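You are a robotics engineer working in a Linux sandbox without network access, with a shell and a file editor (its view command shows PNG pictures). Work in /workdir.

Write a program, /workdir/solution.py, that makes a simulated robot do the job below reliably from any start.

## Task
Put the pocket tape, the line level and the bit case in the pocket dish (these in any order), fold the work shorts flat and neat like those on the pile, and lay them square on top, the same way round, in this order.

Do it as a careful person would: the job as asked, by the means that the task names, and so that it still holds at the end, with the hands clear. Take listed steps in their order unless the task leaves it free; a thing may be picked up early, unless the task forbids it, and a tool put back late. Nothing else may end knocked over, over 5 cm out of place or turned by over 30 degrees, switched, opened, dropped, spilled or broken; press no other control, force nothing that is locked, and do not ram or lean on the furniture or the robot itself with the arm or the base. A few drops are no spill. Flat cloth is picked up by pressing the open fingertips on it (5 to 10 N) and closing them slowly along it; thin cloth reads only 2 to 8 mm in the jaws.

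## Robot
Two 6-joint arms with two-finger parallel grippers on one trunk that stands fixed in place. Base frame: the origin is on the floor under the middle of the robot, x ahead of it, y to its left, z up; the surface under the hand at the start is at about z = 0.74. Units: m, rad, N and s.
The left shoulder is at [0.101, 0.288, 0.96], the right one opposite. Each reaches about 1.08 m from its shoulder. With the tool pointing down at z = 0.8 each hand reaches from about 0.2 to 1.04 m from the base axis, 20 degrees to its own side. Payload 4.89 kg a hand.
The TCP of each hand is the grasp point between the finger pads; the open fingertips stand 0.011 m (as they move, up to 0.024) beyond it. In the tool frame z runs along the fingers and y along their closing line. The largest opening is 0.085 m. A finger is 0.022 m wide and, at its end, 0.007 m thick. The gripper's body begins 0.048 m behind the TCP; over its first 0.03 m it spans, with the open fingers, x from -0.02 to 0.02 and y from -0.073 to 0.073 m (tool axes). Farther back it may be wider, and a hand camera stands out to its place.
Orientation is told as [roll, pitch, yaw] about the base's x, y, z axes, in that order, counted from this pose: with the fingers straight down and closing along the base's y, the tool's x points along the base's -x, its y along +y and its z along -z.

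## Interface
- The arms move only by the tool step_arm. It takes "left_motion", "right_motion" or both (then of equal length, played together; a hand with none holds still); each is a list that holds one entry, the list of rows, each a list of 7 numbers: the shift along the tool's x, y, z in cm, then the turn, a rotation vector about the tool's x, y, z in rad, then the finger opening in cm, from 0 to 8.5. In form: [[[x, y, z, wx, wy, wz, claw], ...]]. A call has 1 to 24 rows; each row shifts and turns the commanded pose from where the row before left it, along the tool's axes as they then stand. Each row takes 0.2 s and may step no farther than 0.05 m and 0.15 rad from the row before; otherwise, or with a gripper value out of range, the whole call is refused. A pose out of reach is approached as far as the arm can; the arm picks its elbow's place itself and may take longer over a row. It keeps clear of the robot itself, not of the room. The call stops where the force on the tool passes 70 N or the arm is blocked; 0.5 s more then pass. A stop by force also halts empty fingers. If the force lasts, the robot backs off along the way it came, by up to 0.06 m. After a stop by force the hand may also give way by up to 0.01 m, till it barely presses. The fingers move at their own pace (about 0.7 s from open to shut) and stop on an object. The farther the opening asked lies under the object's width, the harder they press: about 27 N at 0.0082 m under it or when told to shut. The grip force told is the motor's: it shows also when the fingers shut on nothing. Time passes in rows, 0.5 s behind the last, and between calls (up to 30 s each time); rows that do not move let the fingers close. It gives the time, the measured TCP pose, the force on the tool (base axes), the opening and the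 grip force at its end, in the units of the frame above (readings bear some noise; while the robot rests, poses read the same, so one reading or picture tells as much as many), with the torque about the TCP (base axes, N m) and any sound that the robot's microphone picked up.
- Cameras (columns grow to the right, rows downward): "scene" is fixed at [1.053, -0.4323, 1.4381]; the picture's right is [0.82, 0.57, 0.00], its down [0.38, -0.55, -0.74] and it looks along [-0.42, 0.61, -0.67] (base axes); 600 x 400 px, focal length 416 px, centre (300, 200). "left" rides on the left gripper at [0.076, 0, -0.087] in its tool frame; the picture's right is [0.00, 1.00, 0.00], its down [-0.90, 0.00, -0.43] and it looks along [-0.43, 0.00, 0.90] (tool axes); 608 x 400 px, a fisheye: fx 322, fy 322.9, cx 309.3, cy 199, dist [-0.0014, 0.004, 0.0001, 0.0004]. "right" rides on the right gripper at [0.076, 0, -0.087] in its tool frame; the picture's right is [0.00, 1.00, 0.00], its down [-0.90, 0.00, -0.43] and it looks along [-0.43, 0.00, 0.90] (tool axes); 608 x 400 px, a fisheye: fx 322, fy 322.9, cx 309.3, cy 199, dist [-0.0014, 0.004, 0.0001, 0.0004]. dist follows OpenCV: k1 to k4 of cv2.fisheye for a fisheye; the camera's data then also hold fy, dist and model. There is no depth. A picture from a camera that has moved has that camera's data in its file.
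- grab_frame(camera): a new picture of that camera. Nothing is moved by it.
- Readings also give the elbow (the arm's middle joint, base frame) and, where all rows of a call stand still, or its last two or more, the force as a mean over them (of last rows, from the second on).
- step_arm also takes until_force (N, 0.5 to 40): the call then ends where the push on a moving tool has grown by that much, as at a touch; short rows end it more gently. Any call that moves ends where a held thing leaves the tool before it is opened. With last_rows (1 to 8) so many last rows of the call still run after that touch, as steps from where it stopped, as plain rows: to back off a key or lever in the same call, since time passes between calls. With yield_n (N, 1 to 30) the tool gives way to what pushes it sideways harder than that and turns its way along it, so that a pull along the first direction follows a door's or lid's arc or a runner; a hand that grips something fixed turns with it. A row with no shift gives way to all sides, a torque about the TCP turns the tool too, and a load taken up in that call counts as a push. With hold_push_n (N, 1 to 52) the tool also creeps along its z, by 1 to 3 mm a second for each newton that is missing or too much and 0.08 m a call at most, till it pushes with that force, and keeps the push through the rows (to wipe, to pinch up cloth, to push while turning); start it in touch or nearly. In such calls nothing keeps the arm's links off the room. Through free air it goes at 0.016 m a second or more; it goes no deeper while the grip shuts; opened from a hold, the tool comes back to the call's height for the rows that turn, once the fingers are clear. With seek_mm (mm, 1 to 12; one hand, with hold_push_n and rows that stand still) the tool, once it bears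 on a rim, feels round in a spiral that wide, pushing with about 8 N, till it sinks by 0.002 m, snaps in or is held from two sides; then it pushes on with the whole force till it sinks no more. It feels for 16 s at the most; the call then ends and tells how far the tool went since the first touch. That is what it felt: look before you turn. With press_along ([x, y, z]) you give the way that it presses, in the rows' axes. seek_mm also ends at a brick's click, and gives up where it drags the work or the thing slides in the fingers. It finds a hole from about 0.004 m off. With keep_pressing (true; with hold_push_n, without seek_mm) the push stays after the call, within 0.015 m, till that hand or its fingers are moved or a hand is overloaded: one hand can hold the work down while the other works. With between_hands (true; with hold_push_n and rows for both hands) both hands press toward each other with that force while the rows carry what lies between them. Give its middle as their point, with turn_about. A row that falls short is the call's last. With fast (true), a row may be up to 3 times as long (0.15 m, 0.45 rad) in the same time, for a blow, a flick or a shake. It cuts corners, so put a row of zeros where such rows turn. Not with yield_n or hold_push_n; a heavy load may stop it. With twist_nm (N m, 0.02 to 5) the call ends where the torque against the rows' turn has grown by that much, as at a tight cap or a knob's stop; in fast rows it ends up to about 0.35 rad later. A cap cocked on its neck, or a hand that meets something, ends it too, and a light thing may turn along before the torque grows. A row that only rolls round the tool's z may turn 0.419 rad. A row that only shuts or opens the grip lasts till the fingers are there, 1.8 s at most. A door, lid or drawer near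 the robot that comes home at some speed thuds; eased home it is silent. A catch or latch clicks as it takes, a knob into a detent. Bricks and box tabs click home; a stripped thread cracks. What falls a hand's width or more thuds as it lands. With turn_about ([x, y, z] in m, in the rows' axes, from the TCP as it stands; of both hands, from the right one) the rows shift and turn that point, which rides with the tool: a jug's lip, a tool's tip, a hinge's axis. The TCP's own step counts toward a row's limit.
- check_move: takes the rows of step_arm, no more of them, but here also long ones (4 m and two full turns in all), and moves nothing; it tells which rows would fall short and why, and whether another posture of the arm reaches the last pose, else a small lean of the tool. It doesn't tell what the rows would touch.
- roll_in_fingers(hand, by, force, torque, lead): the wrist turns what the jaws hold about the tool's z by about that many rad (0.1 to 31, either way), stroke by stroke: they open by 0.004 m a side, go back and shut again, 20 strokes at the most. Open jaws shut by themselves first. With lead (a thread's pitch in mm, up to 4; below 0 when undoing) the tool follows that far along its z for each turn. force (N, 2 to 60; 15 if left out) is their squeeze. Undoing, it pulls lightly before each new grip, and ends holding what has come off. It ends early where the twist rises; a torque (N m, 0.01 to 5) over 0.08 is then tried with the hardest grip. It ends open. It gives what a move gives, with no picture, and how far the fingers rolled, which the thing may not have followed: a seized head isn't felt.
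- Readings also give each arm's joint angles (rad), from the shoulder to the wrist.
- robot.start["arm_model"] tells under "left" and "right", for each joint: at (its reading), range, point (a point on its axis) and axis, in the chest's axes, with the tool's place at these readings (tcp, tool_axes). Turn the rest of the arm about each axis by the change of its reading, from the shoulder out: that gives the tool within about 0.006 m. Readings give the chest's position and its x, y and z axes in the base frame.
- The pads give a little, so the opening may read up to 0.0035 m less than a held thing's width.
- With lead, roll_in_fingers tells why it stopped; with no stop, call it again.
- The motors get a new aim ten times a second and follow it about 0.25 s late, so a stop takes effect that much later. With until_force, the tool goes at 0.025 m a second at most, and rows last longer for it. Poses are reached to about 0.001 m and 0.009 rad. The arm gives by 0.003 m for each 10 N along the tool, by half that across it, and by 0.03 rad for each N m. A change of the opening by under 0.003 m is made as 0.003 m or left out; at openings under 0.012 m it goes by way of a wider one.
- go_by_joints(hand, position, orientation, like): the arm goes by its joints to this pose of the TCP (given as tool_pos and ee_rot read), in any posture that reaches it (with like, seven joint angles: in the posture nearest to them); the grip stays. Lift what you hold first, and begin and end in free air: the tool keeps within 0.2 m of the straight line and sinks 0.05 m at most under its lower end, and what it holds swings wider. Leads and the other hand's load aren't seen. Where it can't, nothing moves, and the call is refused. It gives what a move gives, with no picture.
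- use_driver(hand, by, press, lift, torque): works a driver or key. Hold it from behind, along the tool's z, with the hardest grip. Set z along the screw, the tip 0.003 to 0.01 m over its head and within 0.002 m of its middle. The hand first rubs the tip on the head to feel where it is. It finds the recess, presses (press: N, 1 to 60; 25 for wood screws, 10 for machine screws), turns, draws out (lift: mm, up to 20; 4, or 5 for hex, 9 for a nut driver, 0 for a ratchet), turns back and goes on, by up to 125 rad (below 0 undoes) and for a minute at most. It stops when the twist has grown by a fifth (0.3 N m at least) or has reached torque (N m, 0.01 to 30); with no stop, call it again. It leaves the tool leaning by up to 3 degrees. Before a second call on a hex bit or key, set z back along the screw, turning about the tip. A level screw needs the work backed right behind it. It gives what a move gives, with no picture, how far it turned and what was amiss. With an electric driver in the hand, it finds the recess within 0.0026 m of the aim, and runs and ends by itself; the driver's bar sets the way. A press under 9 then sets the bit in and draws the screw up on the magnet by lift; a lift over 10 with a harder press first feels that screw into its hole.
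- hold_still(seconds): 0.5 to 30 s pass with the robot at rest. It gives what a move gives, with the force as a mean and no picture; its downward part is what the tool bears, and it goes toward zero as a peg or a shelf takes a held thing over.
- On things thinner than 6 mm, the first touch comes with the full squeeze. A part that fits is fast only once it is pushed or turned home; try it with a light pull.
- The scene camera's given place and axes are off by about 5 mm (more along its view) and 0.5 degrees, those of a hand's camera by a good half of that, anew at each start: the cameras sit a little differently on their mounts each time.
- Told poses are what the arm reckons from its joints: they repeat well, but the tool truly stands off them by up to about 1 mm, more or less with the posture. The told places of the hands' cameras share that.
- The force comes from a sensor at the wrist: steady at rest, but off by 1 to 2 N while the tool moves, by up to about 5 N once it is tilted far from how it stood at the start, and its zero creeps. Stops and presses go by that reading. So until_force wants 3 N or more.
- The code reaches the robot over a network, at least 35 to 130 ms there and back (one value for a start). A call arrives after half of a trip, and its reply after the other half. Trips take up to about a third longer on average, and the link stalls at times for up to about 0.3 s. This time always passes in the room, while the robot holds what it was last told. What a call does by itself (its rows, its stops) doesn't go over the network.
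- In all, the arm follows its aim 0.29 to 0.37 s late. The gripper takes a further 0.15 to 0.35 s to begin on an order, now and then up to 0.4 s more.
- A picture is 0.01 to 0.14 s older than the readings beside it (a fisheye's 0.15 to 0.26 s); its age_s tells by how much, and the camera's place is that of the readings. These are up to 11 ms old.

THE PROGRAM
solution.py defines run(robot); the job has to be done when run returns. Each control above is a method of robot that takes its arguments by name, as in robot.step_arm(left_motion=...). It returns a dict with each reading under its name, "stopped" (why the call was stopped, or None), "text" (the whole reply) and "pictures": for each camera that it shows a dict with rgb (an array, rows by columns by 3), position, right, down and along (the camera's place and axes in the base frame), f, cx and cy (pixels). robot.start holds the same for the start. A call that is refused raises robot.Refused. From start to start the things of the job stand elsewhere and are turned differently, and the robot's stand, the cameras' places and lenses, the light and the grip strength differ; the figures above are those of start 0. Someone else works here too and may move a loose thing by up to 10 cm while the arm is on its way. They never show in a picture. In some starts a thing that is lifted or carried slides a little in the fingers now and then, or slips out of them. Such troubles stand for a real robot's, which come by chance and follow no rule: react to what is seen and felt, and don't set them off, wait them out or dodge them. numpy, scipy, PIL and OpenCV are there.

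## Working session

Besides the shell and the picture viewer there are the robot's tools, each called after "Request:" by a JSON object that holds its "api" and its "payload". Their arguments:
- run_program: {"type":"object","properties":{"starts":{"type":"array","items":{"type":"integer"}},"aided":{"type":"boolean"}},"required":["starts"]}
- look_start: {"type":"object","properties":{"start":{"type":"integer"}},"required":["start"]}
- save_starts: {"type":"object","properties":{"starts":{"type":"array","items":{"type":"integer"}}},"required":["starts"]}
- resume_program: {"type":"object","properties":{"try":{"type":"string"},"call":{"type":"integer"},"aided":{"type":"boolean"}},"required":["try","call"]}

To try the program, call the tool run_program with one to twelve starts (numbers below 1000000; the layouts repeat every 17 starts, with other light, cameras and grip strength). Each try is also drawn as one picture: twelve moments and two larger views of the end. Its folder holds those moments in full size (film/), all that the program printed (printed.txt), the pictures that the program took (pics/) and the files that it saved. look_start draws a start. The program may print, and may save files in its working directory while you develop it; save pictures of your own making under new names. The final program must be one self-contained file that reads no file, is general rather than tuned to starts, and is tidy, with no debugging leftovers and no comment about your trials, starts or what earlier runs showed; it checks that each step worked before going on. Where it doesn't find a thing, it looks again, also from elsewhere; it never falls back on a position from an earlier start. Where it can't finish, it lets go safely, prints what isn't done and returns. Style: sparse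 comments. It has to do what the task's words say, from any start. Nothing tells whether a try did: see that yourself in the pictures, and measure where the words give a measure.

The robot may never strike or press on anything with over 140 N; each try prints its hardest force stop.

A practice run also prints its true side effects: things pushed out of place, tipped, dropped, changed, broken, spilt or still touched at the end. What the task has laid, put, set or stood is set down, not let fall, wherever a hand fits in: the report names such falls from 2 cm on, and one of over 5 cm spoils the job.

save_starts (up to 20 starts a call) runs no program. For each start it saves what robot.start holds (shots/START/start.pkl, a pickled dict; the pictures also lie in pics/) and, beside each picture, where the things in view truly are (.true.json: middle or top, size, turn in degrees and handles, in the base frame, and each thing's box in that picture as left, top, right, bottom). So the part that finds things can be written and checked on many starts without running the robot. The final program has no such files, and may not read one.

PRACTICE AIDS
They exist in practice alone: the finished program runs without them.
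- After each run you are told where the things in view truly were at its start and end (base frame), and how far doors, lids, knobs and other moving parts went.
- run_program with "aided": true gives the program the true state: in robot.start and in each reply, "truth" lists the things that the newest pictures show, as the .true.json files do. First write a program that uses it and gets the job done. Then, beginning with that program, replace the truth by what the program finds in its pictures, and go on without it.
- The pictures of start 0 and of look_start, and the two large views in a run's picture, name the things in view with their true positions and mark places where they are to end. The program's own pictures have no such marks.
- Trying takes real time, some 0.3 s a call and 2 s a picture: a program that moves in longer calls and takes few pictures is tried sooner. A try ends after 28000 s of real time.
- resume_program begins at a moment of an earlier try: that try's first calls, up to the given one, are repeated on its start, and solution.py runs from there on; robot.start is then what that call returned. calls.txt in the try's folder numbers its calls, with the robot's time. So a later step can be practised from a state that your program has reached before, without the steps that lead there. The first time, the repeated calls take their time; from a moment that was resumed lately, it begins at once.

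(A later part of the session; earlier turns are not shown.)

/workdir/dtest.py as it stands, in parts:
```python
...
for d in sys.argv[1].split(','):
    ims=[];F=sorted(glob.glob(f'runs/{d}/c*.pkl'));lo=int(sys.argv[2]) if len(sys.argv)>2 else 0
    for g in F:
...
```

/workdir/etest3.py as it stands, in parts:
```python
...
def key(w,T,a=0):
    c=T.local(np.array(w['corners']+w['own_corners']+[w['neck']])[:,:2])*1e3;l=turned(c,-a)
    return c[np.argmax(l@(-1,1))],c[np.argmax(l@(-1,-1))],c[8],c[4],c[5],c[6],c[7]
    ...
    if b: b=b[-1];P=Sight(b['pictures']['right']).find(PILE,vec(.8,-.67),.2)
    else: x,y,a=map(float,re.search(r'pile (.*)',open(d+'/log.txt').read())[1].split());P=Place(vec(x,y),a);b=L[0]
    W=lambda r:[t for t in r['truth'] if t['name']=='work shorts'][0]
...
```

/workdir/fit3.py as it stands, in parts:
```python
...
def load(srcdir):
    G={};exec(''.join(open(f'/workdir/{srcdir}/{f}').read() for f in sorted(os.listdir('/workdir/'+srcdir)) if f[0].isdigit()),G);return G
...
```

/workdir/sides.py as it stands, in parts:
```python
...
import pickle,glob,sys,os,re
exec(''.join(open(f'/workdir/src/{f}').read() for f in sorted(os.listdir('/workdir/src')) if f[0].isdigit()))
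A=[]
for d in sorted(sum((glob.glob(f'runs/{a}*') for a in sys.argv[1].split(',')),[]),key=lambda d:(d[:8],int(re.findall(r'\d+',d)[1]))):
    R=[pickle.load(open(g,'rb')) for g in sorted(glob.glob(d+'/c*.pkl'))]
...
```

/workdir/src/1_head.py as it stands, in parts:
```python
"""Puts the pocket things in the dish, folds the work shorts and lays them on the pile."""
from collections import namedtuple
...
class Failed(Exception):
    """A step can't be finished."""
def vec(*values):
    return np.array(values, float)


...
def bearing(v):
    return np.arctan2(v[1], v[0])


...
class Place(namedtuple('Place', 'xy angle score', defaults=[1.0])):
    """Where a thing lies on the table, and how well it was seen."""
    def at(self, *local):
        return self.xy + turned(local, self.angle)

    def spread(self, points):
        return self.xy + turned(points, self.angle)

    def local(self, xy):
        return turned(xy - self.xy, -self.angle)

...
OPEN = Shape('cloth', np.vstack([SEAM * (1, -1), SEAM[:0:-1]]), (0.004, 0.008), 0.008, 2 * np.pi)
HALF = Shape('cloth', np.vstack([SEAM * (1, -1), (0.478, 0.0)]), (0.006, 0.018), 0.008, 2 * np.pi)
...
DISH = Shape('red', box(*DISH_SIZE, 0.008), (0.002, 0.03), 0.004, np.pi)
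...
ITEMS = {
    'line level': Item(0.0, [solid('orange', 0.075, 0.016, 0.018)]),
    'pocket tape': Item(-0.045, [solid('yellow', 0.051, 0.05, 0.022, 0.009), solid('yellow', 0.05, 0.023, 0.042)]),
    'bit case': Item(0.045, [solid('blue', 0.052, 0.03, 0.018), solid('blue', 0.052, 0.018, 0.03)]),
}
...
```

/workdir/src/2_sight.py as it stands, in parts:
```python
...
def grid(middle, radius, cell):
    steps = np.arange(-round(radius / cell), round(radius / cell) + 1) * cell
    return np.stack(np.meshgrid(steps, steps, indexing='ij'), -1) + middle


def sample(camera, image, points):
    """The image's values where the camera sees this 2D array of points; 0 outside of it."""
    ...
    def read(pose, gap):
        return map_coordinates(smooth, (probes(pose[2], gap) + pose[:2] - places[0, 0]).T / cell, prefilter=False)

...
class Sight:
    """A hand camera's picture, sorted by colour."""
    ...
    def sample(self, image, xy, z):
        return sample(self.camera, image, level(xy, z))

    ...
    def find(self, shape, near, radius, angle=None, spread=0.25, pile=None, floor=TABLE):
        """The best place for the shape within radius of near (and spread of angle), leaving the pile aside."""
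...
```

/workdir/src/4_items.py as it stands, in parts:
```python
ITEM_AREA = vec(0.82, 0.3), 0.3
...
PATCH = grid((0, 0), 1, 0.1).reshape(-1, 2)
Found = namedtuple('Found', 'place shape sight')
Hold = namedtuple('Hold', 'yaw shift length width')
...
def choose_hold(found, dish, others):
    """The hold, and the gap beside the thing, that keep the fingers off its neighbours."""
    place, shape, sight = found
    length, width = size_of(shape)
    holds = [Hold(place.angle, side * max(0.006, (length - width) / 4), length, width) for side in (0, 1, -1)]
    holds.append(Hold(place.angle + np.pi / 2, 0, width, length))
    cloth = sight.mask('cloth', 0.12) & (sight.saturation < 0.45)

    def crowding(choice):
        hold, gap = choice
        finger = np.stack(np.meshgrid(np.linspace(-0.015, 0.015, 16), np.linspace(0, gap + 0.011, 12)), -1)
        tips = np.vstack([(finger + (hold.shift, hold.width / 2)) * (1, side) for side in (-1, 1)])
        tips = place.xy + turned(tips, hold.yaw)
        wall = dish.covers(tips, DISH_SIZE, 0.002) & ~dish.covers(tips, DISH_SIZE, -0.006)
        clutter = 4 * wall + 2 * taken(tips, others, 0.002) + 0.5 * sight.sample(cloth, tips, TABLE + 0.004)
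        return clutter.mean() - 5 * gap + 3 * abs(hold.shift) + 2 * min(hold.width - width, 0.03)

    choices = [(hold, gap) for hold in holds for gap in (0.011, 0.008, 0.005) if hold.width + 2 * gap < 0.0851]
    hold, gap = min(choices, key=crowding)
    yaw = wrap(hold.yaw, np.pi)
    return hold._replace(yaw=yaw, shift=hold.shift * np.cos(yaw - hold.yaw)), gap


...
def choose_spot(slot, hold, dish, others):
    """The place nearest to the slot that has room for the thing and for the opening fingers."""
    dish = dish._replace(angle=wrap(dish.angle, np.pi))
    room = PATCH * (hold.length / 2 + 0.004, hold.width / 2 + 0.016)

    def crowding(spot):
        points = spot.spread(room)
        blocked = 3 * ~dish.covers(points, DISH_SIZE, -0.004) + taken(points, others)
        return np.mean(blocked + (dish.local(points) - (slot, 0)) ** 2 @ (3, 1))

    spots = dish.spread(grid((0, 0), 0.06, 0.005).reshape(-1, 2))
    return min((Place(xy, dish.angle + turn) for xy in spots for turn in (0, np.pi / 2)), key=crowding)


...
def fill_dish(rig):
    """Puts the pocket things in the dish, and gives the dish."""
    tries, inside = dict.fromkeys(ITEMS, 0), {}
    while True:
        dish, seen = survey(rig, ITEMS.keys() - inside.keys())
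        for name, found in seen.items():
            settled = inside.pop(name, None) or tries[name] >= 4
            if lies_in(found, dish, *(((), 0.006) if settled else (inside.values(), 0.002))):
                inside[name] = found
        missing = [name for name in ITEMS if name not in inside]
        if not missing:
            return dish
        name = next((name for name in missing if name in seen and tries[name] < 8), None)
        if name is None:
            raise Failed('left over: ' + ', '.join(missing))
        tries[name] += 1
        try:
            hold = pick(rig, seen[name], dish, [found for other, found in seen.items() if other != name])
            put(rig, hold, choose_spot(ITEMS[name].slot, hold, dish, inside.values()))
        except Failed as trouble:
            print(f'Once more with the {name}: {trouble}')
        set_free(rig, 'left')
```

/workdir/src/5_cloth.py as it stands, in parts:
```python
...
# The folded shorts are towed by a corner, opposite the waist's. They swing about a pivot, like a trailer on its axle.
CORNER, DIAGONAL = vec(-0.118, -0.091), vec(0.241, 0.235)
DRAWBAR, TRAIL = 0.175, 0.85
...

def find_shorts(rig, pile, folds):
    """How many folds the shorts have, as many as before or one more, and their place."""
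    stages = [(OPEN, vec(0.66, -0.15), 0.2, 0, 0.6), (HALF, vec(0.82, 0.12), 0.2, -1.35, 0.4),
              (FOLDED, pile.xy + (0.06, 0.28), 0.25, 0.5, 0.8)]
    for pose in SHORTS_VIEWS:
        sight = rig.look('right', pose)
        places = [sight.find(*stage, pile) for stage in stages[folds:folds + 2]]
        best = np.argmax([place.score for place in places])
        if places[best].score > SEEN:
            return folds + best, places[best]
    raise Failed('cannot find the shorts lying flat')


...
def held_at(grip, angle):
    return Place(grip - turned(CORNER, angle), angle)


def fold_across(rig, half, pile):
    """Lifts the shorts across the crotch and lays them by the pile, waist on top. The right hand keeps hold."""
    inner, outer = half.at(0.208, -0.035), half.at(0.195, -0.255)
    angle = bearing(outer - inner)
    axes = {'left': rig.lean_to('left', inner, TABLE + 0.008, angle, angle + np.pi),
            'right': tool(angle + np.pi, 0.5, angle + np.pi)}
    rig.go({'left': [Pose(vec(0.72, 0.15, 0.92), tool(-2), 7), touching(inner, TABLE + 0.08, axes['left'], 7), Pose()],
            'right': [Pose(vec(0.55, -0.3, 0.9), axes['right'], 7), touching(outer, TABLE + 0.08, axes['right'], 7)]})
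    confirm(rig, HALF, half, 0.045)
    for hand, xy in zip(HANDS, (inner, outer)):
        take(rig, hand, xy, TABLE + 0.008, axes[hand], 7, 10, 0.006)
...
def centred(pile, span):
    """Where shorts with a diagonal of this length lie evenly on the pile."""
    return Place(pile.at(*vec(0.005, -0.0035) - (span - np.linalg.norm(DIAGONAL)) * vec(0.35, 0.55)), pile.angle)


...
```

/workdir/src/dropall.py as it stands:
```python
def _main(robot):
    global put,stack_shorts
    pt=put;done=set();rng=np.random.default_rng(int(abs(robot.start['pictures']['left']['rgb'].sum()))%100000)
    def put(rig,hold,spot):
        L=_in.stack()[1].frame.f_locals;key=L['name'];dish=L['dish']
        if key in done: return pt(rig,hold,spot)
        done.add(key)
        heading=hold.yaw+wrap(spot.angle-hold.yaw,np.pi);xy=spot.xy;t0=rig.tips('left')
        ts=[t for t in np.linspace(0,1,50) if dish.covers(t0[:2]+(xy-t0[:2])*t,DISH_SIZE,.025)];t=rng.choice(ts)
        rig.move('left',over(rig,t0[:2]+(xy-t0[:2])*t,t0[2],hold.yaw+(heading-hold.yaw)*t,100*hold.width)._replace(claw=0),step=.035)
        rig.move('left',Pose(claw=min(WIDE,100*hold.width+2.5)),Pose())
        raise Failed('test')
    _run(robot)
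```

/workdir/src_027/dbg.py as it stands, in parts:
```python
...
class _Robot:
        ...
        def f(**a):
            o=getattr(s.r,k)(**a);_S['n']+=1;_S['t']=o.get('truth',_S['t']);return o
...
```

View /workdir/v/b.png

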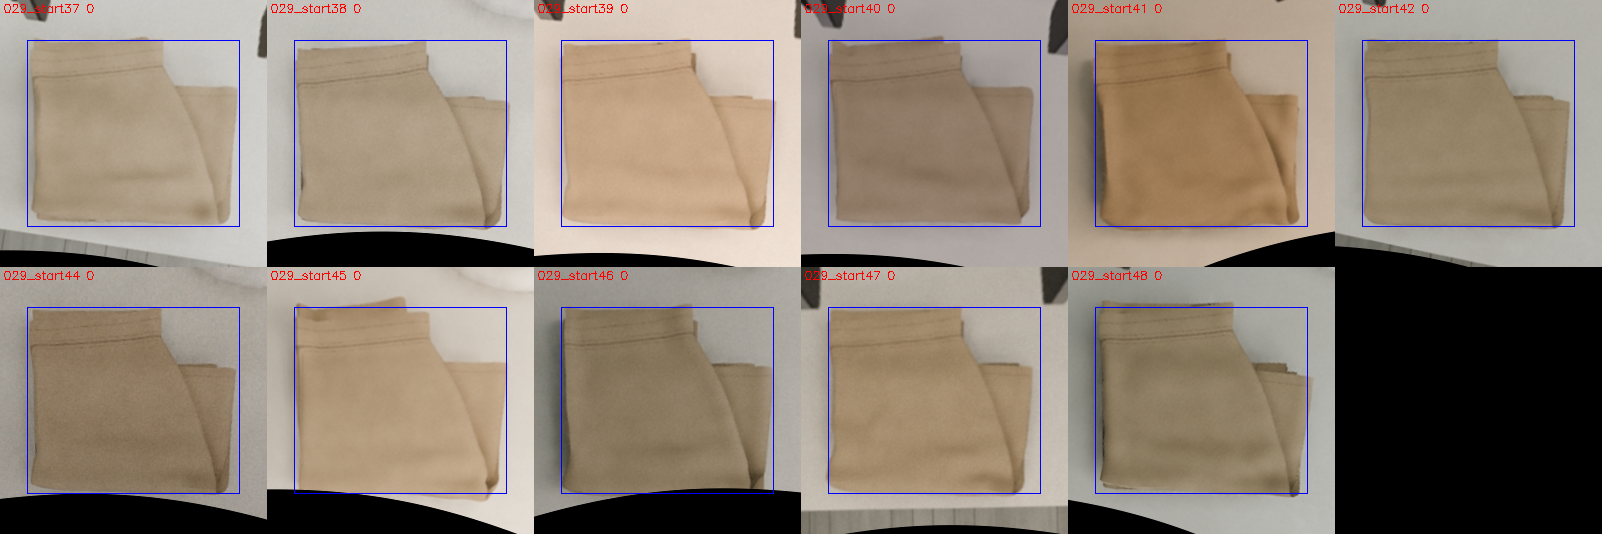

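View /workdir/v/a.png

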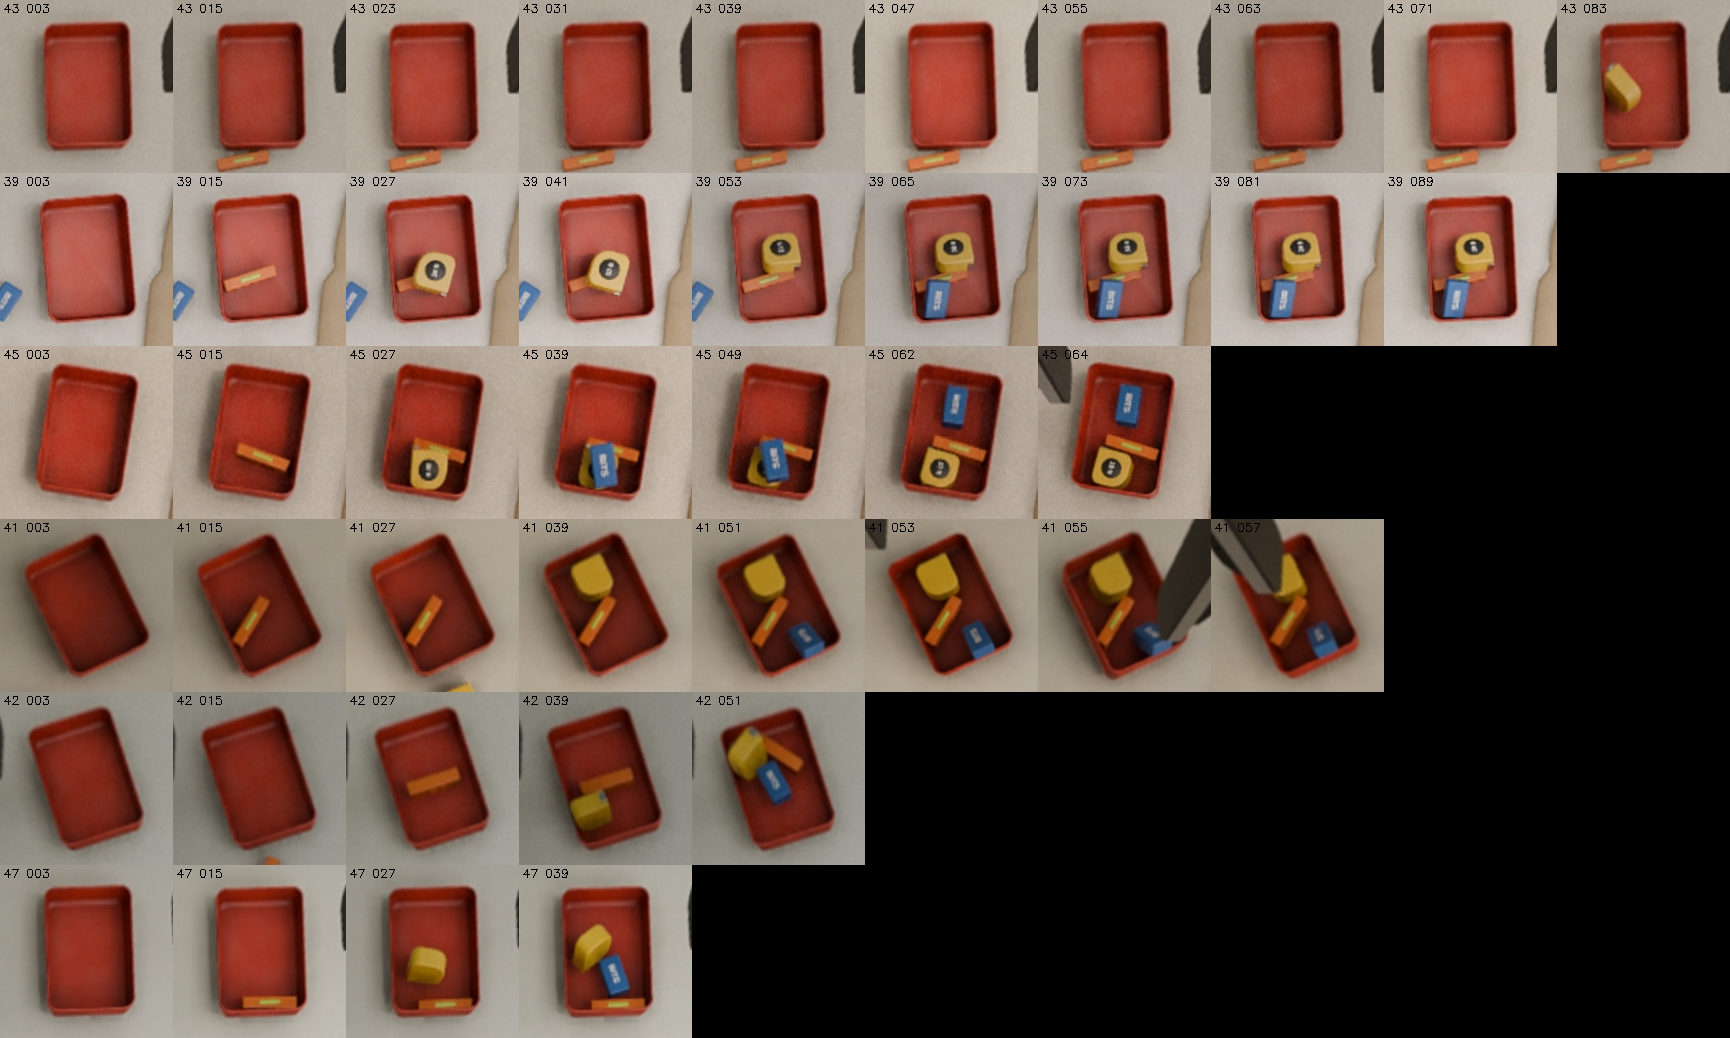

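```bash
cd /workdir && cat > htest.py <<'E'
"truth of the shorts after the half fold"
import pickle,glob,sys,os,re
exec(''.join(open(f'/workdir/src/{f}').read() for f in sorted(os.listdir('/workdir/src')) if f[0].isdigit()))
ims=[];f=lambda q:str(tuple(int(round(v)) for v in q)).replace(' ','')
for d in sorted(sum((glob.glob(f'runs/{a}*') for a in sys.argv[1].split(',')),[]),key=lambda d:(d[:8],int(re.findall(r'\d+',d)[1]))):
    R=[pickle.load(open(g,'rb')) for g in sorted(glob.glob(d+'/c*.pkl'))]
    S=[r for r in R if r['who'].startswith('find_shorts')]
    if len(S)<2: continue
    L=open(d+'/log.txt').read()
    W=lambda r:[t for t in r['truth'] if t['name']=='work shorts'][0]
    s0=Sight(S[0]['pictures']['right']);o=s0.find(OPEN,vec(.66,-.15),.2,0,.6)
    s=Sight(S[1]['pictures']['right']);p=s.find(HALF,vec(.82,.12),.2,-1.35,.4)
    msg=f'{d[5:]} open {o.xy.round(3)} {o.angle:.3f} half {p.xy.round(3)} {p.angle:.2f} {p.score:.2f}'
    if S[1]['truth']:
        w=W(S[1]);c=p.local(np.array(w['own_corners']+[w['neck']])[:,:2])*1e3
        msg+=f" hem{f(c[0])}{f(c[1])} waist{f(c[2])}{f(c[3])} neck{f(c[4])} z{w['neck'][2]}"
    m=re.findall(r'pinch r(\[.*?\]) F(\S+) op(\S+)',L)[:2];msg+=f' {m[-1]}'
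    print(msg)
    g=grid((0.24,-.15),.27,.002)[::-1,::-1][:,30:-30];im=np.ascontiguousarray(s.sample(s.camera['rgb'],p.spread(g),.755).astype(np.uint8)[:,:,::-1])
    cv2.putText(im,d[5:],(3,12),0,.4,(0,0,255),1);ims.append(im)
while len(ims)%8: ims.append(ims[0]*0)
cv2.imwrite('v/a.png',np.vstack([np.hstack(ims[i:i+8]) for i in range(0,len(ims),8)]))
E
python3 htest.py 016,026,029
```

```text
016_start2 open [ 0.618 -0.19 ] 0.010 half [0.853 0.113] -1.40 0.89 hem(6,-294)(1,-305) waist(480,-192)(480,-174) neck(474,5) z0.75 ('[1.064, -0.186, 0.768]', '8.3', '8.4')
016_start4 open [ 0.618 -0.194] 0.003 half [0.861 0.099] -1.39 0.94 hem(-7,-300)(-5,-309) waist(472,-189)(471,-184) neck(463,3) z0.752 ('[1.066, -0.193, 0.769]', '8.1', '7.5')
016_start7 open [ 0.623 -0.186] -0.001 half [0.869 0.113] -1.40 0.87 hem(-2,-308)(-4,-318) waist(474,-198)(475,-181) neck(464,0) z0.753 ('[1.07, -0.185, 0.769]', '8.1', '8.5')
016_start11 open [ 0.617 -0.139] 0.001 half [0.876 0.16 ] -1.43 0.94 hem(-2,-298)(-1,-307) waist(477,-184)(473,-173) neck(461,8) z0.747 ('[1.063, -0.139, 0.768]', '9.0', '8.0')
016_start31 open [ 0.621 -0.192] 0.006 half [0.86  0.108] -1.39 0.99 hem(0,-299)(0,-309) waist(477,-189)(475,-177) neck(464,6) z0.749 ('[1.07, -0.188, 0.769]', '8.0', '7.6')
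016_start33 open [ 0.618 -0.089] -0.004 half [0.865 0.197] -1.40 0.90 hem(-4,-304)(-3,-312) waist(474,-187)(472,-181) neck(462,4) z0.75 ('[1.053, -0.09, 0.767]', '7.0', '8.1')
026_start37 open [ 0.619 -0.137] -0.003 half [0.865 0.16 ] -1.40 0.93 ('[1.067, -0.139, 0.768]', '7.7', '8.2')
026_start38 open [ 0.618 -0.192] 0.001 half [0.861 0.106] -1.39 0.99 ('[1.065, -0.189, 0.768]', '8.4', '6.7')
026_start39 open [ 0.617 -0.192] 0.003 half [0.856 0.106] -1.39 0.99 ('[1.064, -0.188, 0.769]', '8.2', '7.6')
026_start40 open [ 0.618 -0.14 ] 0.004 half [0.864 0.153] -1.40 0.81 ('[1.066, -0.138, 0.768]', '8.5', '7.4')
026_start41 open [ 0.621 -0.187] 0.000 half [0.861 0.117] -1.40 0.87 ('[1.07, -0.184, 0.769]', '7.5', '7.6')
026_start42 open [ 0.619 -0.09 ] 0.001 half [0.857 0.206] -1.39 0.99 ('[1.055, -0.091, 0.768]', '8.5', '8.8')
026_start43 open [ 0.619 -0.194] -0.004 half [0.863 0.098] -1.41 0.99 ('[1.068, -0.197, 0.768]', '8.3', '9.5')
026_start44 open [ 0.619 -0.187] 0.002 half [0.864 0.114] -1.40 0.93 ('[1.066, -0.187, 0.769]', '8.2', '7.2')
026_start45 open [ 0.618 -0.144] 0.003 half [0.86  0.152] -1.40 0.97 ('[1.065, -0.14, 0.768]', '7.4', '8.7')
026_start46 open [ 0.617 -0.194] 0.003 half [0.859 0.101] -1.39 1.00 ('[1.065, -0.194, 0.769]', '8.5', '7.6')
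026_start47 open [ 0.614 -0.188] -0.002 half [0.861 0.105] -1.41 0.99 ('[1.061, -0.187, 0.769]', '9.4', '8.5')
026_start48 open [ 0.62  -0.186] -0.001 half [0.863 0.112] -1.40 0.99 ('[1.067, -0.186, 0.77]', '7.7', '6.7')
029_start37 open [ 0.619 -0.137] -0.003 half [0.866 0.16 ] -1.40 0.94 hem(-4,-305)(1,-315) waist(477,-191)(475,-183) neck(466,2) z0.748 ('[1.067, -0.138, 0.768]', '7.7', '7.4')
029_start38 open [ 0.618 -0.192] 0.001 half [0.861 0.103] -1.39 0.94 hem(-3,-299)(-2,-309) waist(474,-185)(473,-178) neck(463,5) z0.752 ('[1.065, -0.191, 0.769]', '8.8', '7.7')
029_start39 open [ 0.618 -0.192] 0.003 half [0.861 0.102] -1.40 0.99 hem(-4,-300)(2,-309) waist(478,-184)(474,-185) neck(468,3) z0.744 ('[1.068, -0.192, 0.768]', '9.0', '9.7')
029_start40 open [ 0.619 -0.139] 0.004 half [0.863 0.154] -1.39 0.82 hem(-4,-302)(-5,-312) waist(472,-193)(468,-177) neck(460,0) z0.749 ('[1.065, -0.137, 0.768]', '8.7', '7.4')
029_start41 open [ 0.62  -0.187] 0.000 half [0.866 0.113] -1.40 0.88 hem(0,-303)(2,-312) waist(479,-190)(474,-176) neck(464,5) z0.748 ('[1.069, -0.188, 0.769]', '8.1', '8.4')
029_start42 open [ 0.619 -0.09 ] 0.001 half [0.862 0.204] -1.39 0.99 hem(-1,-298)(1,-309) waist(477,-187)(475,-178) neck(466,6) z0.748 ('[1.055, -0.089, 0.768]', '7.9', '6.3')
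029_start44 open [ 0.619 -0.187] 0.001 half [0.863 0.113] -1.39 0.94 hem(1,-304)(0,-311) waist(478,-191)(477,-180) neck(467,2) z0.751 ('[1.068, -0.189, 0.769]', '7.9', '7.9')
029_start45 open [ 0.618 -0.144] 0.003 half [0.857 0.15 ] -1.39 0.99 hem(-1,-298)(-4,-306) waist(474,-187)(474,-175) neck(464,7) z0.751 ('[1.065, -0.14, 0.768]', '8.7', '5.5')
029_start46 open [ 0.617 -0.194] 0.002 half [0.859 0.103] -1.39 0.99 hem(-4,-298)(5,-309) waist(481,-183)(475,-187) neck(469,-2) z0.743 ('[1.066, -0.195, 0.769]', '8.0', '8.1')
029_start47 open [ 0.616 -0.189] -0.002 half [0.859 0.107] -1.40 0.99 hem(3,-299)(2,-308) waist(480,-185)(479,-179) neck(471,9) z0.748 ('[1.064, -0.189, 0.769]', '8.2', '8.0')
029_start48 open [ 0.619 -0.185] -0.001 half [0.861 0.114] -1.39 0.99 hem(5,-304)(6,-312) waist(483,-190)(483,-179) neck(474,5) z0.75 ('[1.068, -0.187, 0.77]', '7.4', '6.7')
```

View /workdir/v/a.png

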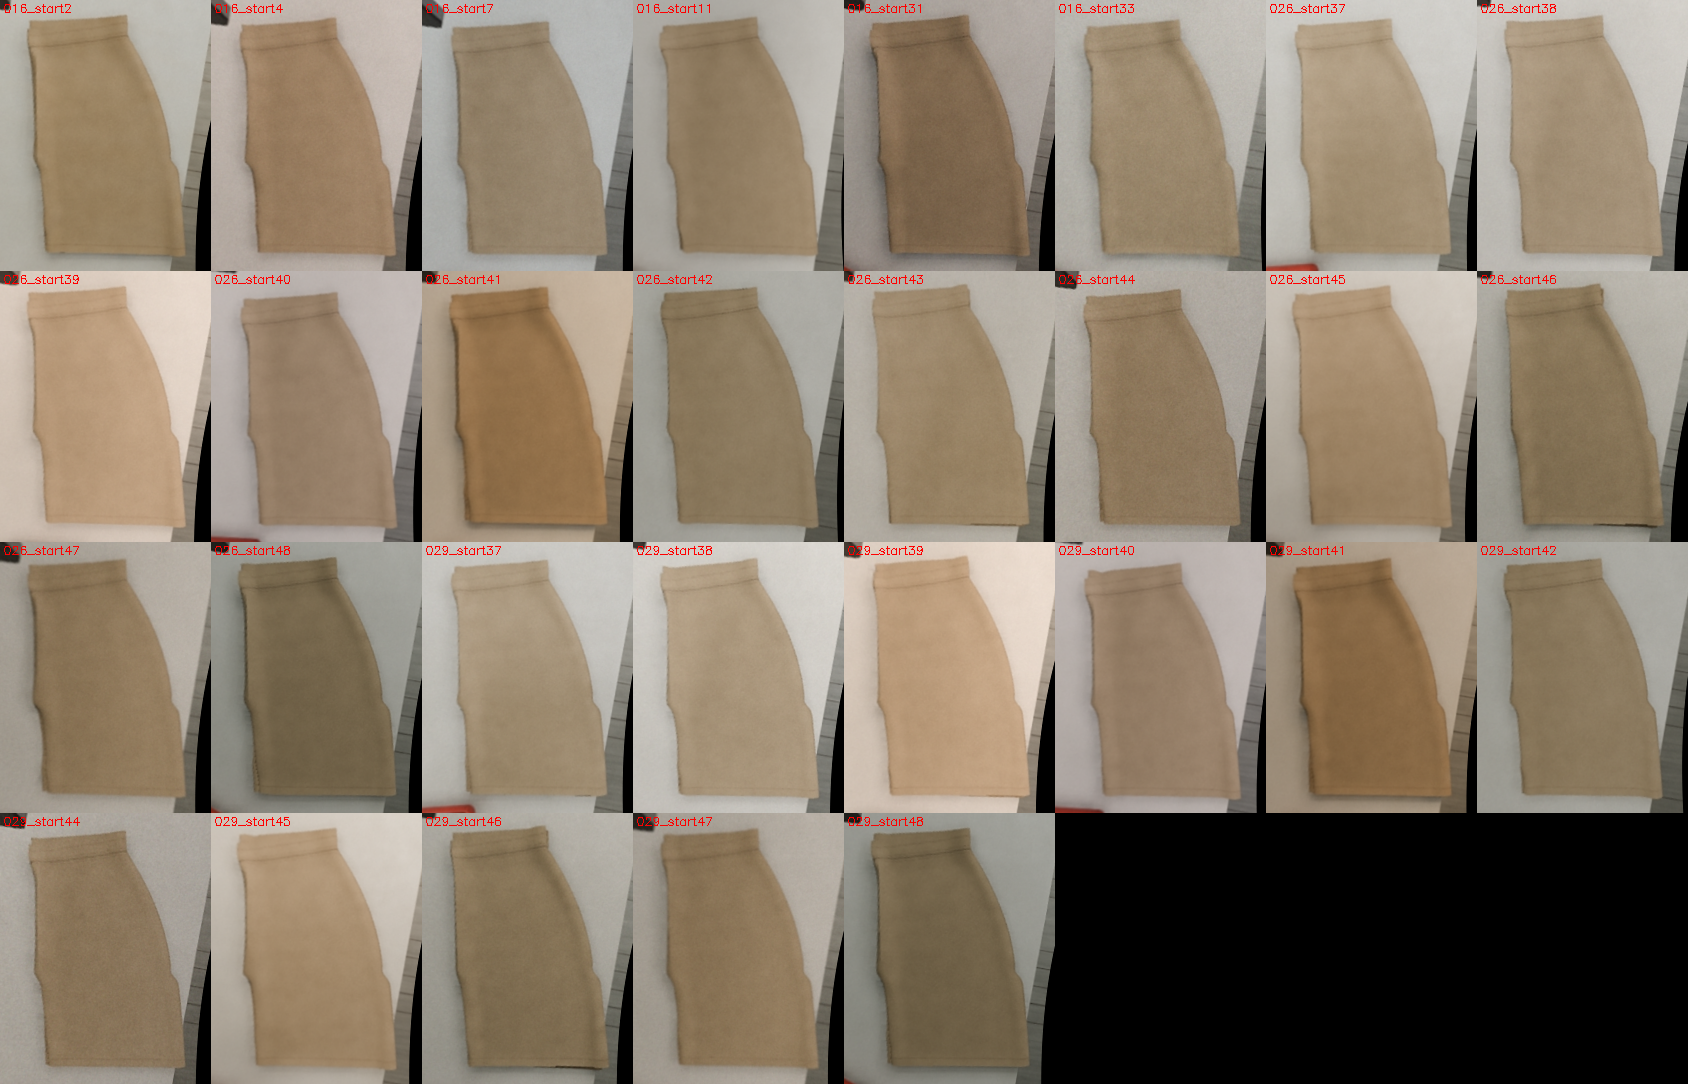

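```bash
cd /workdir && cat > plytest.py <<'E'
import pickle,glob,sys,os,re
exec(''.join(open(f'/workdir/src/{f}').read() for f in sorted(os.listdir('/workdir/src')) if f[0].isdigit()))
f=lambda q:str(tuple(int(round(v)) for v in q)).replace(' ','');ims=[]
for d in sorted(sum((glob.glob(f'runs/{a}*') for a in sys.argv[1].split(',')),[]),key=lambda d:(d[:8],int(re.findall(r'\d+',d)[1]))):
    R=[pickle.load(open(g,'rb')) for g in sorted(glob.glob(d+'/c*.pkl'))]
    Q=[r for r in R if r['who'].startswith(('lay_on','fold_across'))]
    if not Q: continue
    W=lambda r:[t for t in r['truth'] if t['name']=='work shorts'][0]
    msg=d[5:]
    for q in Q[:2]+Q[-1:]:
        if not q['truth']: continue
        w=W(q);c=np.array(w['own_corners']);nk=vec(*w['neck']);P=Place(nk[:2],bearing(nk[:2]-c[2,:2])-np.pi/2)
        msg+=f"  | w2-w1 {f(1e3*(P.local(c[3,:2])-P.local(c[2,:2])))} len {1e3*np.linalg.norm(nk[:2]-c[2,:2]):.0f} z {nk[2]-.74:.3f}"
    L=open(d+'/log.txt').read();m=re.findall(r'pinch ([lr])(\[.*?\]) F(\S+) op(\S+)',L)
    print(msg,[x[0]+x[3] for x in m])
    q=Q[0];s=Sight(q['pictures']['left']);tcp,axes,_=q['aim']['right'];p=held_at((tcp+axes[:,2]*.024)[:2],1.0)
    g=grid((0.0,0),.22,.0016)[::-1,::-1];im=np.ascontiguousarray(s.sample(s.camera['rgb'],p.spread(g),.76).astype(np.uint8)[:,:,::-1])
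    cv2.putText(im,d[5:],(3,12),0,.4,(0,0,255),1);ims.append(im)
while len(ims)%6: ims.append(ims[0]*0)
cv2.imwrite('v/a.png',np.vstack([np.hstack(ims[i:i+6]) for i in range(0,len(ims),6)]))
E
python3 plytest.py 016,029; python3 plytest.py 026,029 >/dev/null; sed -n '/confirm<fold_across/,/lay_on/p' runs/029_start45/log.txt;  sed -n '/confirm<fold_across/,/lay_on/p' runs/029_start44/log.txt
```

```text
016_start2  | w2-w1 (-2,18) len 196 z 0.013  | w2-w1 (-3,20) len 196 z 0.013  | w2-w1 (-3,20) len 196 z 0.013 ['l85.2', 'l19.2', 'l70.8', 'l6.4', 'r60.4', 'r8.4', 'l70.4', 'l8.4', 'r70.0', 'r10.8']
016_start4  | w2-w1 (3,2) len 193 z 0.007  | w2-w1 (-2,2) len 192 z 0.007  | w2-w1 (-2,2) len 192 z 0.007 ['l85.3', 'l19.7', 'l70.4', 'l3.7', 'r60.5', 'r7.5', 'l70.0', 'l8.8', 'r70.4', 'r9.5']
016_start7  | w2-w1 (3,7) len 185 z 0.014  | w2-w1 (-4,12) len 187 z 0.013  | w2-w1 (-4,12) len 187 z 0.013 ['l85.1', 'l17.9', 'l70.8', 'l7.6', 'r60.5', 'r8.5', 'l69.9', 'l9.9', 'r69.9', 'r10.8']
016_start11  | w2-w1 (-10,6) len 192 z 0.004  | w2-w1 (-16,9) len 194 z 0.004  | w2-w1 (-16,9) len 194 z 0.004 ['l85.1', 'l20.3', 'l70.3', 'l11.9', 'l70.0', 'l5.6', 'r60.5', 'r8.0', 'l70.3', 'l11.2', 'r70.0', 'r9.5']
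016_start31  | w2-w1 (-8,5) len 194 z 0.004  | w2-w1 (-12,7) len 193 z 0.005  | w2-w1 (-12,7) len 193 z 0.005 ['l85.1', 'l20.5', 'l70.3', 'l6.8', 'r60.4', 'r7.6', 'l69.9', 'l11.0', 'r69.9', 'r11.0']
016_start33  | w2-w1 (-17,1) len 191 z 0.005  | w2-w1 (-14,7) len 194 z 0.009  | w2-w1 (-14,7) len 194 z 0.009 ['l85.3', 'l18.4', 'l70.7', 'l3.5', 'r60.5', 'r8.1', 'l69.9', 'l10.0', 'r69.9', 'r9.2']
029_start37  | w2-w1 (-4,13) len 193 z 0.014  | w2-w1 (0,17) len 194 z 0.017  | w2-w1 (-3,21) len 191 z 0.011 ['l84.6', 'l19.5', 'l69.8', 'l7.0', 'r60.5', 'r7.4', 'l69.8', 'l10.9', 'r69.8', 'r7.0']
029_start38  | w2-w1 (-7,4) len 191 z 0.005  | w2-w1 (-9,4) len 191 z 0.006  | w2-w1 (-11,11) len 184 z 0.003 ['l85.1', 'l20.0', 'l70.7', 'l3.5', 'r60.5', 'r7.7', 'l70.4', 'l9.1', 'r70.4', 'r9.9']
029_start39  | w2-w1 (-11,0) len 186 z 0.005  | w2-w1 (-12,-1) len 186 z 0.005  | w2-w1 (-14,7) len 182 z 0.003 ['l85.3', 'l20.4', 'l70.8', 'l4.1', 'r60.3', 'r9.7', 'l70.0', 'l11.2', 'r70.0', 'r9.9']
029_start40  | w2-w1 (6,15) len 192 z 0.018  | w2-w1 (7,19) len 191 z 0.025  | w2-w1 (2,24) len 192 z 0.017 ['l84.6', 'l18.3', 'l69.8', 'l5.9', 'r60.5', 'r7.4', 'l70.6', 'l10.9', 'r70.6', 'r8.2']
029_start41  | w2-w1 (-4,8) len 191 z 0.014  | w2-w1 (-5,8) len 191 z 0.014  | w2-w1 (-3,14) len 194 z 0.027 ['l84.8', 'l19.6', 'l70.4', 'l6.4', 'r60.3', 'r8.4', 'l70.0', 'l9.2', 'r70.4', 'r7.6']
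029_start42  | w2-w1 (-11,-2) len 190 z 0.005  | w2-w1 (-8,2) len 193 z 0.008  | w2-w1 (-10,9) len 191 z 0.013 ['l85.1', 'l17.5', 'l70.7', 'l5.3', 'r60.5', 'r6.3', 'l70.3', 'l10.1', 'r70.0', 'r10.5']
029_start44  | w2-w1 (-4,4) len 193 z 0.006  | w2-w1 (-7,4) len 193 z 0.006  | w2-w1 (-10,11) len 185 z 0.003 ['l84.7', 'l19.2', 'l70.3', 'l6.0', 'r60.5', 'r7.9', 'l70.1', 'l8.4', 'r70.1', 'r10.8']
029_start45  | w2-w1 (17,31) len 188 z 0.031  | w2-w1 (19,34) len 187 z 0.033  | w2-w1 (14,37) len 193 z 0.026 ['l85.3', 'l20.0', 'l70.8', 'l8.1', 'r60.3', 'r5.5', 'l70.5', 'l10.7', 'r69.9', 'r10.4']
029_start46  | w2-w1 (-16,-10) len 178 z 0.003  | w2-w1 (-13,-8) len 180 z 0.004  | w2-w1 (-11,0) len 177 z 0.005 ['l85.3', 'l20.0', 'l69.9', 'l3.5', 'r60.5', 'r8.1', 'l70.5', 'l8.4', 'r70.5', 'r8.1']
029_start47  | w2-w1 (-11,2) len 192 z 0.004  | w2-w1 (-13,1) len 192 z 0.005  | w2-w1 (-15,10) len 186 z 0.003 ['l84.8', 'l20.0', 'l70.0', 'l4.0', 'r60.5', 'r8.0', 'l70.5', 'l9.2', 'r70.5', 'r10.5']
029_start48  | w2-w1 (-4,5) len 194 z 0.007  | w2-w1 (-4,6) len 194 z 0.009  | w2-w1 (-8,10) len 193 z 0.011 ['l85.3', 'l19.7', 'l70.5', 'l7.2', 'r60.3', 'r6.7', 'l69.9', 'l9.3', 'r69.9', 'r9.3']
93 look left confirm<fold_across<stack_shorts<_main
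    find HALF [0.8618 0.1707] -1.391 0.81
94 172.3 pinch l[0.868, -0.059, 0.764] F0.7 op70.5 
95 177.0 pinch l[0.869, -0.06, 0.769] F10.3 op10.7 
96 178.1 pinch r[0.644, -0.087, 0.768] F0.5 op69.9 
97 182.5 pinch r[0.644, -0.086, 0.77] F9.8 op10.4 
98 188.2 carry_ridge l[0.872, -0.008, 1.048] F-1.9 op8.4 r[1.041, -0.145, 1.045] F0.7 op6.7 
99 191.4 carry_ridge l[0.719, -0.232, 0.789] F-0.1 op8.4 r[0.9, -0.36, 0.789] F0.7 op6.4 
100 194.0 release l[0.7, -0.256, 0.849] F-0.1 op29.6 
101 196.7 fold_across l[0.7, -0.0, 1.08] F-0.5 op85.3 
102 look left fold_across<stack_shorts<_main
    find FOLDED [ 0.8761 -0.2112] 1.021 0.94
103 200.0 tow r[0.898, -0.629, 0.828] F0.1 op6.4 
104 202.6 lay_on_pile l[0.785, -0.202, 1.078] F0.9 op85.3 
77 look left confirm<fold_across<stack_shorts<_main
    find HALF [0.8579 0.1313] -1.394 0.82
78 152.9 pinch l[0.872, -0.096, 0.764] F0.8 op70.1 
79 157.9 pinch l[0.872, -0.097, 0.77] F10.7 op8.4 
80 159.2 pinch r[0.65, -0.125, 0.767] F0.3 op70.1 
81 164.7 pinch r[0.65, -0.125, 0.77] F10.6 op10.8 
82 170.1 carry_ridge l[0.873, -0.001, 1.048] F-2.0 op6.7 r[1.038, -0.136, 1.048] F0.7 op7.7 
83 173.2 carry_ridge l[0.718, -0.221, 0.789] F-0.5 op6.7 r[0.899, -0.353, 0.789] F2.6 op7.7 
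84 175.9 release l[0.7, -0.246, 0.848] F-0.5 op30.0 
85 178.6 fold_across l[0.701, 0.0, 1.081] F0.1 op84.7 
86 look left fold_across<stack_shorts<_main
    find FOLDED [ 0.8826 -0.213 ] 1.011 0.92
87 181.8 tow r[0.918, -0.621, 0.828] F-0.2 op7.7 
88 184.3 lay_on_pile l[0.808, -0.181, 1.078] F0.1 op84.7 
```

View /workdir/v/a.png

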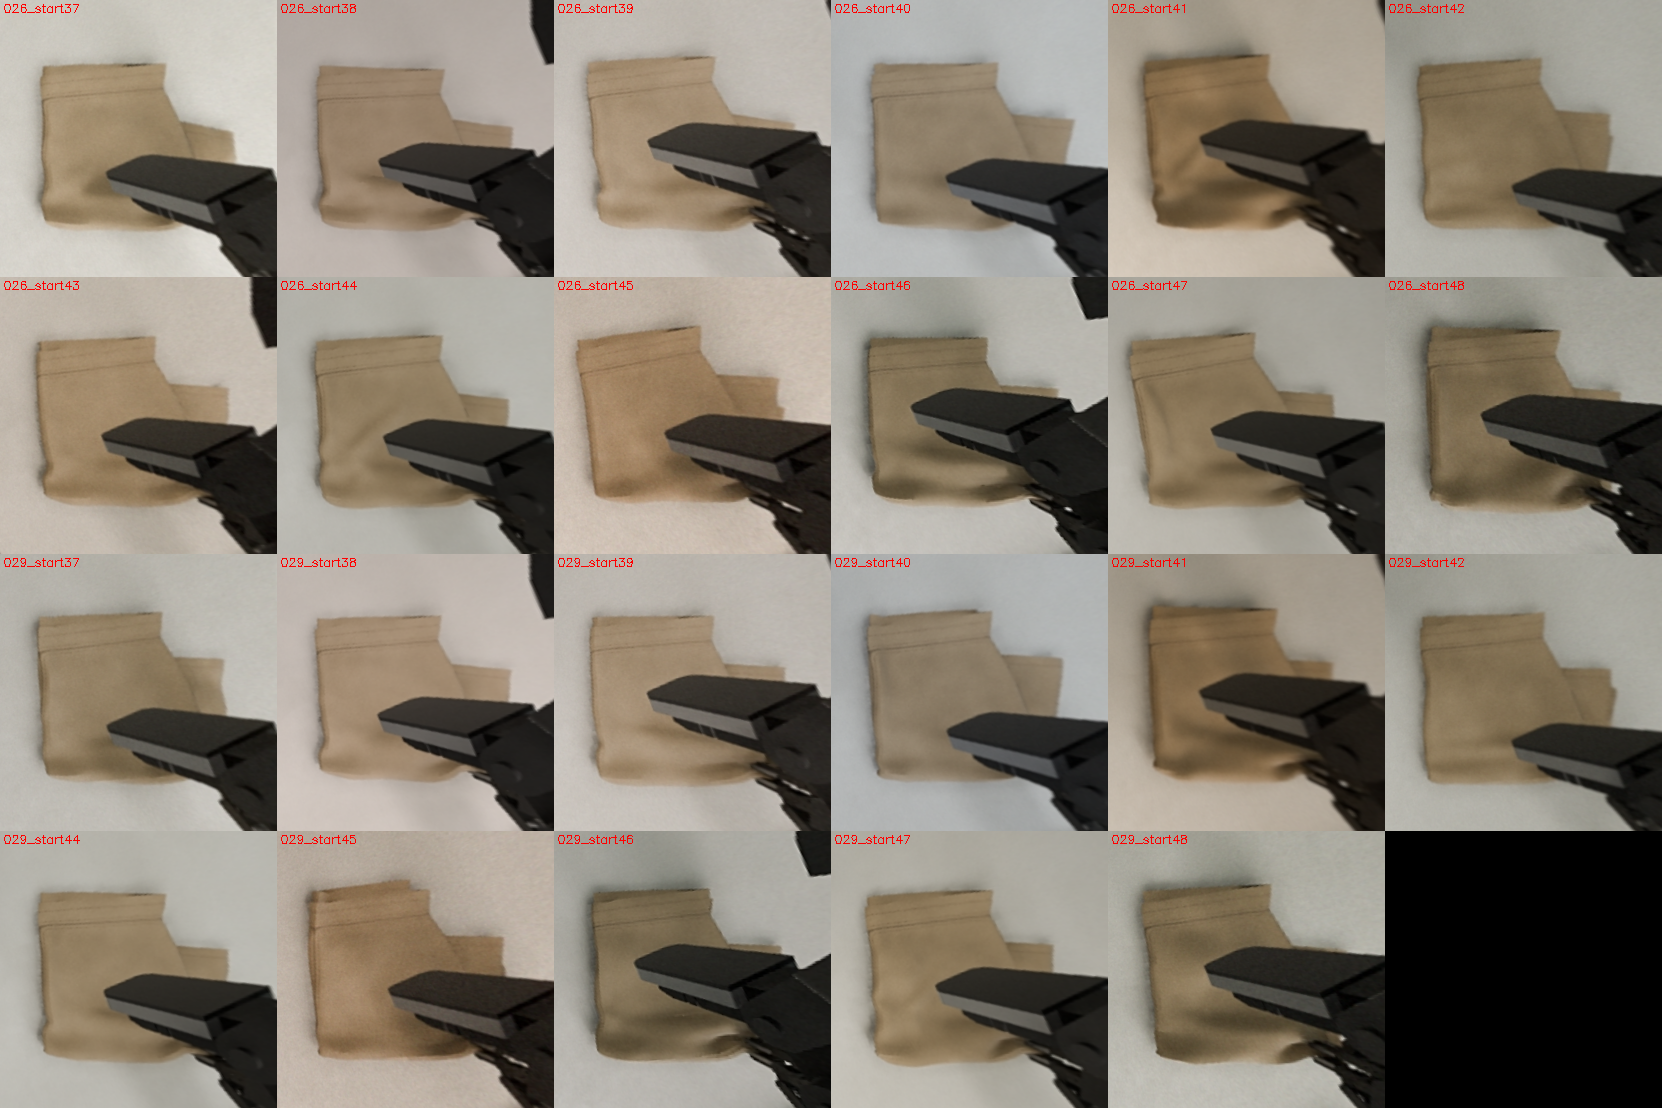

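```bash
cd /workdir && python3 - <<'E'
p='src/5_cloth.py';s=open(p).read()
s=s.replace("vec(-0.118, -0.091), vec(0.241, 0.235)","vec(-0.118, -0.091), vec(0.237, 0.235)")
s=s.replace("half.at(0.208, -0.035), half.at(0.195, -0.255)","half.at(0.213, -0.035), half.at(0.2, -0.255)")
s=s.replace("vec(0.005, -0.0035) -","vec(0.0065, -0.002) -")
open(p,'w').write(s)
p='src/4_items.py';s=open(p).read()
s=s.replace('''    holds = [Hold(place.angle, side * max(0.006, (length - width) / 4), length, width) for side in (0, 1, -1)]
    holds.append(Hold(place.angle + np.pi / 2, 0, width, length))
''','''    holds = [Hold(place.angle + turn, side * max(0.007, (along - across) / 4), along, across)
             for turn, along, across in ((0, length, width), (np.pi / 2, width, length)) for side in (0, 1, -1)]
''')
s=s.replace("room = PATCH * (hold.length / 2 + 0.004, hold.width / 2 + 0.016)","room = PATCH * (max(hold.length / 2, abs(hold.shift) + 0.011) + 0.004, hold.width / 2 + 0.016)")
s=s.replace('''        name = next((name for name in missing if name in seen and tries[name] < 8), None)
        if name is None:
            raise Failed('left over: ' + ', '.join(missing))
''','''        left = [name for name in missing if name in seen and tries[name] < 8]
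        if not left:
            raise Failed('left over: ' + ', '.join(missing))
        name = min(left, key=lambda name: tries[name] // 3)
''')
open(p,'w').write(s)
E
python3 - <<'E'
import os,pickle,glob
exec(''.join(open(f'/workdir/src/{f}').read() for f in sorted(os.listdir('/workdir/src')) if f[0] in '1234'))
os.chdir('/workdir')
def show(g,only=None):
    s=Sight(pickle.load(open(g,'rb'))['pictures']['left']);dish=s.find(DISH,*ITEM_AREA)
    seen={n:max((Found(s.find(sh,*ITEM_AREA),sh,s) for sh in it.shapes),key=lambda f:min(f.place.score,.9)) for n,it in ITEMS.items()}
    o=[]
    for n,f in seen.items():
        if only and n!=only: continue
        h,gap=choose_hold(f,dish,[v for k,v in seen.items() if k!=n]);o.append(f'{n[:4]} w{h.width*1e3:.0f} s{h.shift*1e3:.0f} g{gap*1e3:.0f}')
    print(g[5:],*o,sep=' | ')
show('runs/029_start43/c015.pkl','line level');show('runs/028_start0/c040.pkl','pocket tape');show('runs/028_start11/c040.pkl','pocket tape')
for d in [f'028_start{k}' for k in range(12)]+[f'029_start{k}' for k in (46,47,48)]+['012_start32','012_start33']: show(sorted(glob.glob(f'runs/{d}/c*.pkl'))[0])
E
./build.sh dbg; cp -r src src_030
```

```text
029_start43/c015.pkl | line w75 s-7 g5
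028_start0/c040.pkl | pock w50 s7 g11
028_start11/c040.pkl | pock w50 s-7 g11
028_start0/c003.pkl | line w16 s0 g11 | pock w51 s0 g11 | bit  w30 s0 g11
028_start1/c003.pkl | line w16 s0 g11 | pock w51 s-0 g11 | bit  w30 s0 g11
028_start2/c003.pkl | line w16 s0 g11 | pock w51 s-0 g11 | bit  w30 s0 g11
028_start3/c003.pkl | line w16 s0 g11 | pock w51 s0 g11 | bit  w30 s0 g11
028_start4/c003.pkl | line w16 s0 g11 | pock w50 s0 g11 | bit  w30 s0 g11
028_start5/c003.pkl | line w16 s0 g11 | pock w50 s0 g11 | bit  w30 s0 g11
028_start6/c003.pkl | line w16 s0 g11 | pock w50 s0 g11 | bit  w30 s0 g11
028_start7/c003.pkl | line w16 s0 g11 | pock w50 s0 g11 | bit  w30 s0 g11
028_start8/c003.pkl | line w16 s0 g11 | pock w50 s0 g11 | bit  w30 s0 g11
028_start9/c003.pkl | line w16 s0 g11 | pock w51 s-0 g11 | bit  w30 s0 g11
028_start10/c003.pkl | line w16 s-0 g11 | pock w51 s-0 g11 | bit  w30 s0 g11
028_start11/c003.pkl | line w16 s0 g11 | pock w50 s0 g11 | bit  w30 s0 g11
029_start46/c003.pkl | line w16 s0 g11 | pock w51 s-0 g11 | bit  w30 s0 g11
029_start47/c003.pkl | line w16 s0 g11 | pock w51 s0 g11 | bit  w30 s0 g11
029_start48/c003.pkl | line w16 s0 g11 | pock w50 s0 g11 | bit  w30 s0 g11
012_start32/c003.pkl | line w16 s0 g11 | pock w51 s0 g11 | bit  w30 s0 g11
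012_start33/c003.pkl | line w16 s0 g11 | pock w50 s0 g11 | bit  w30 s0 g11
863 solution.py
```

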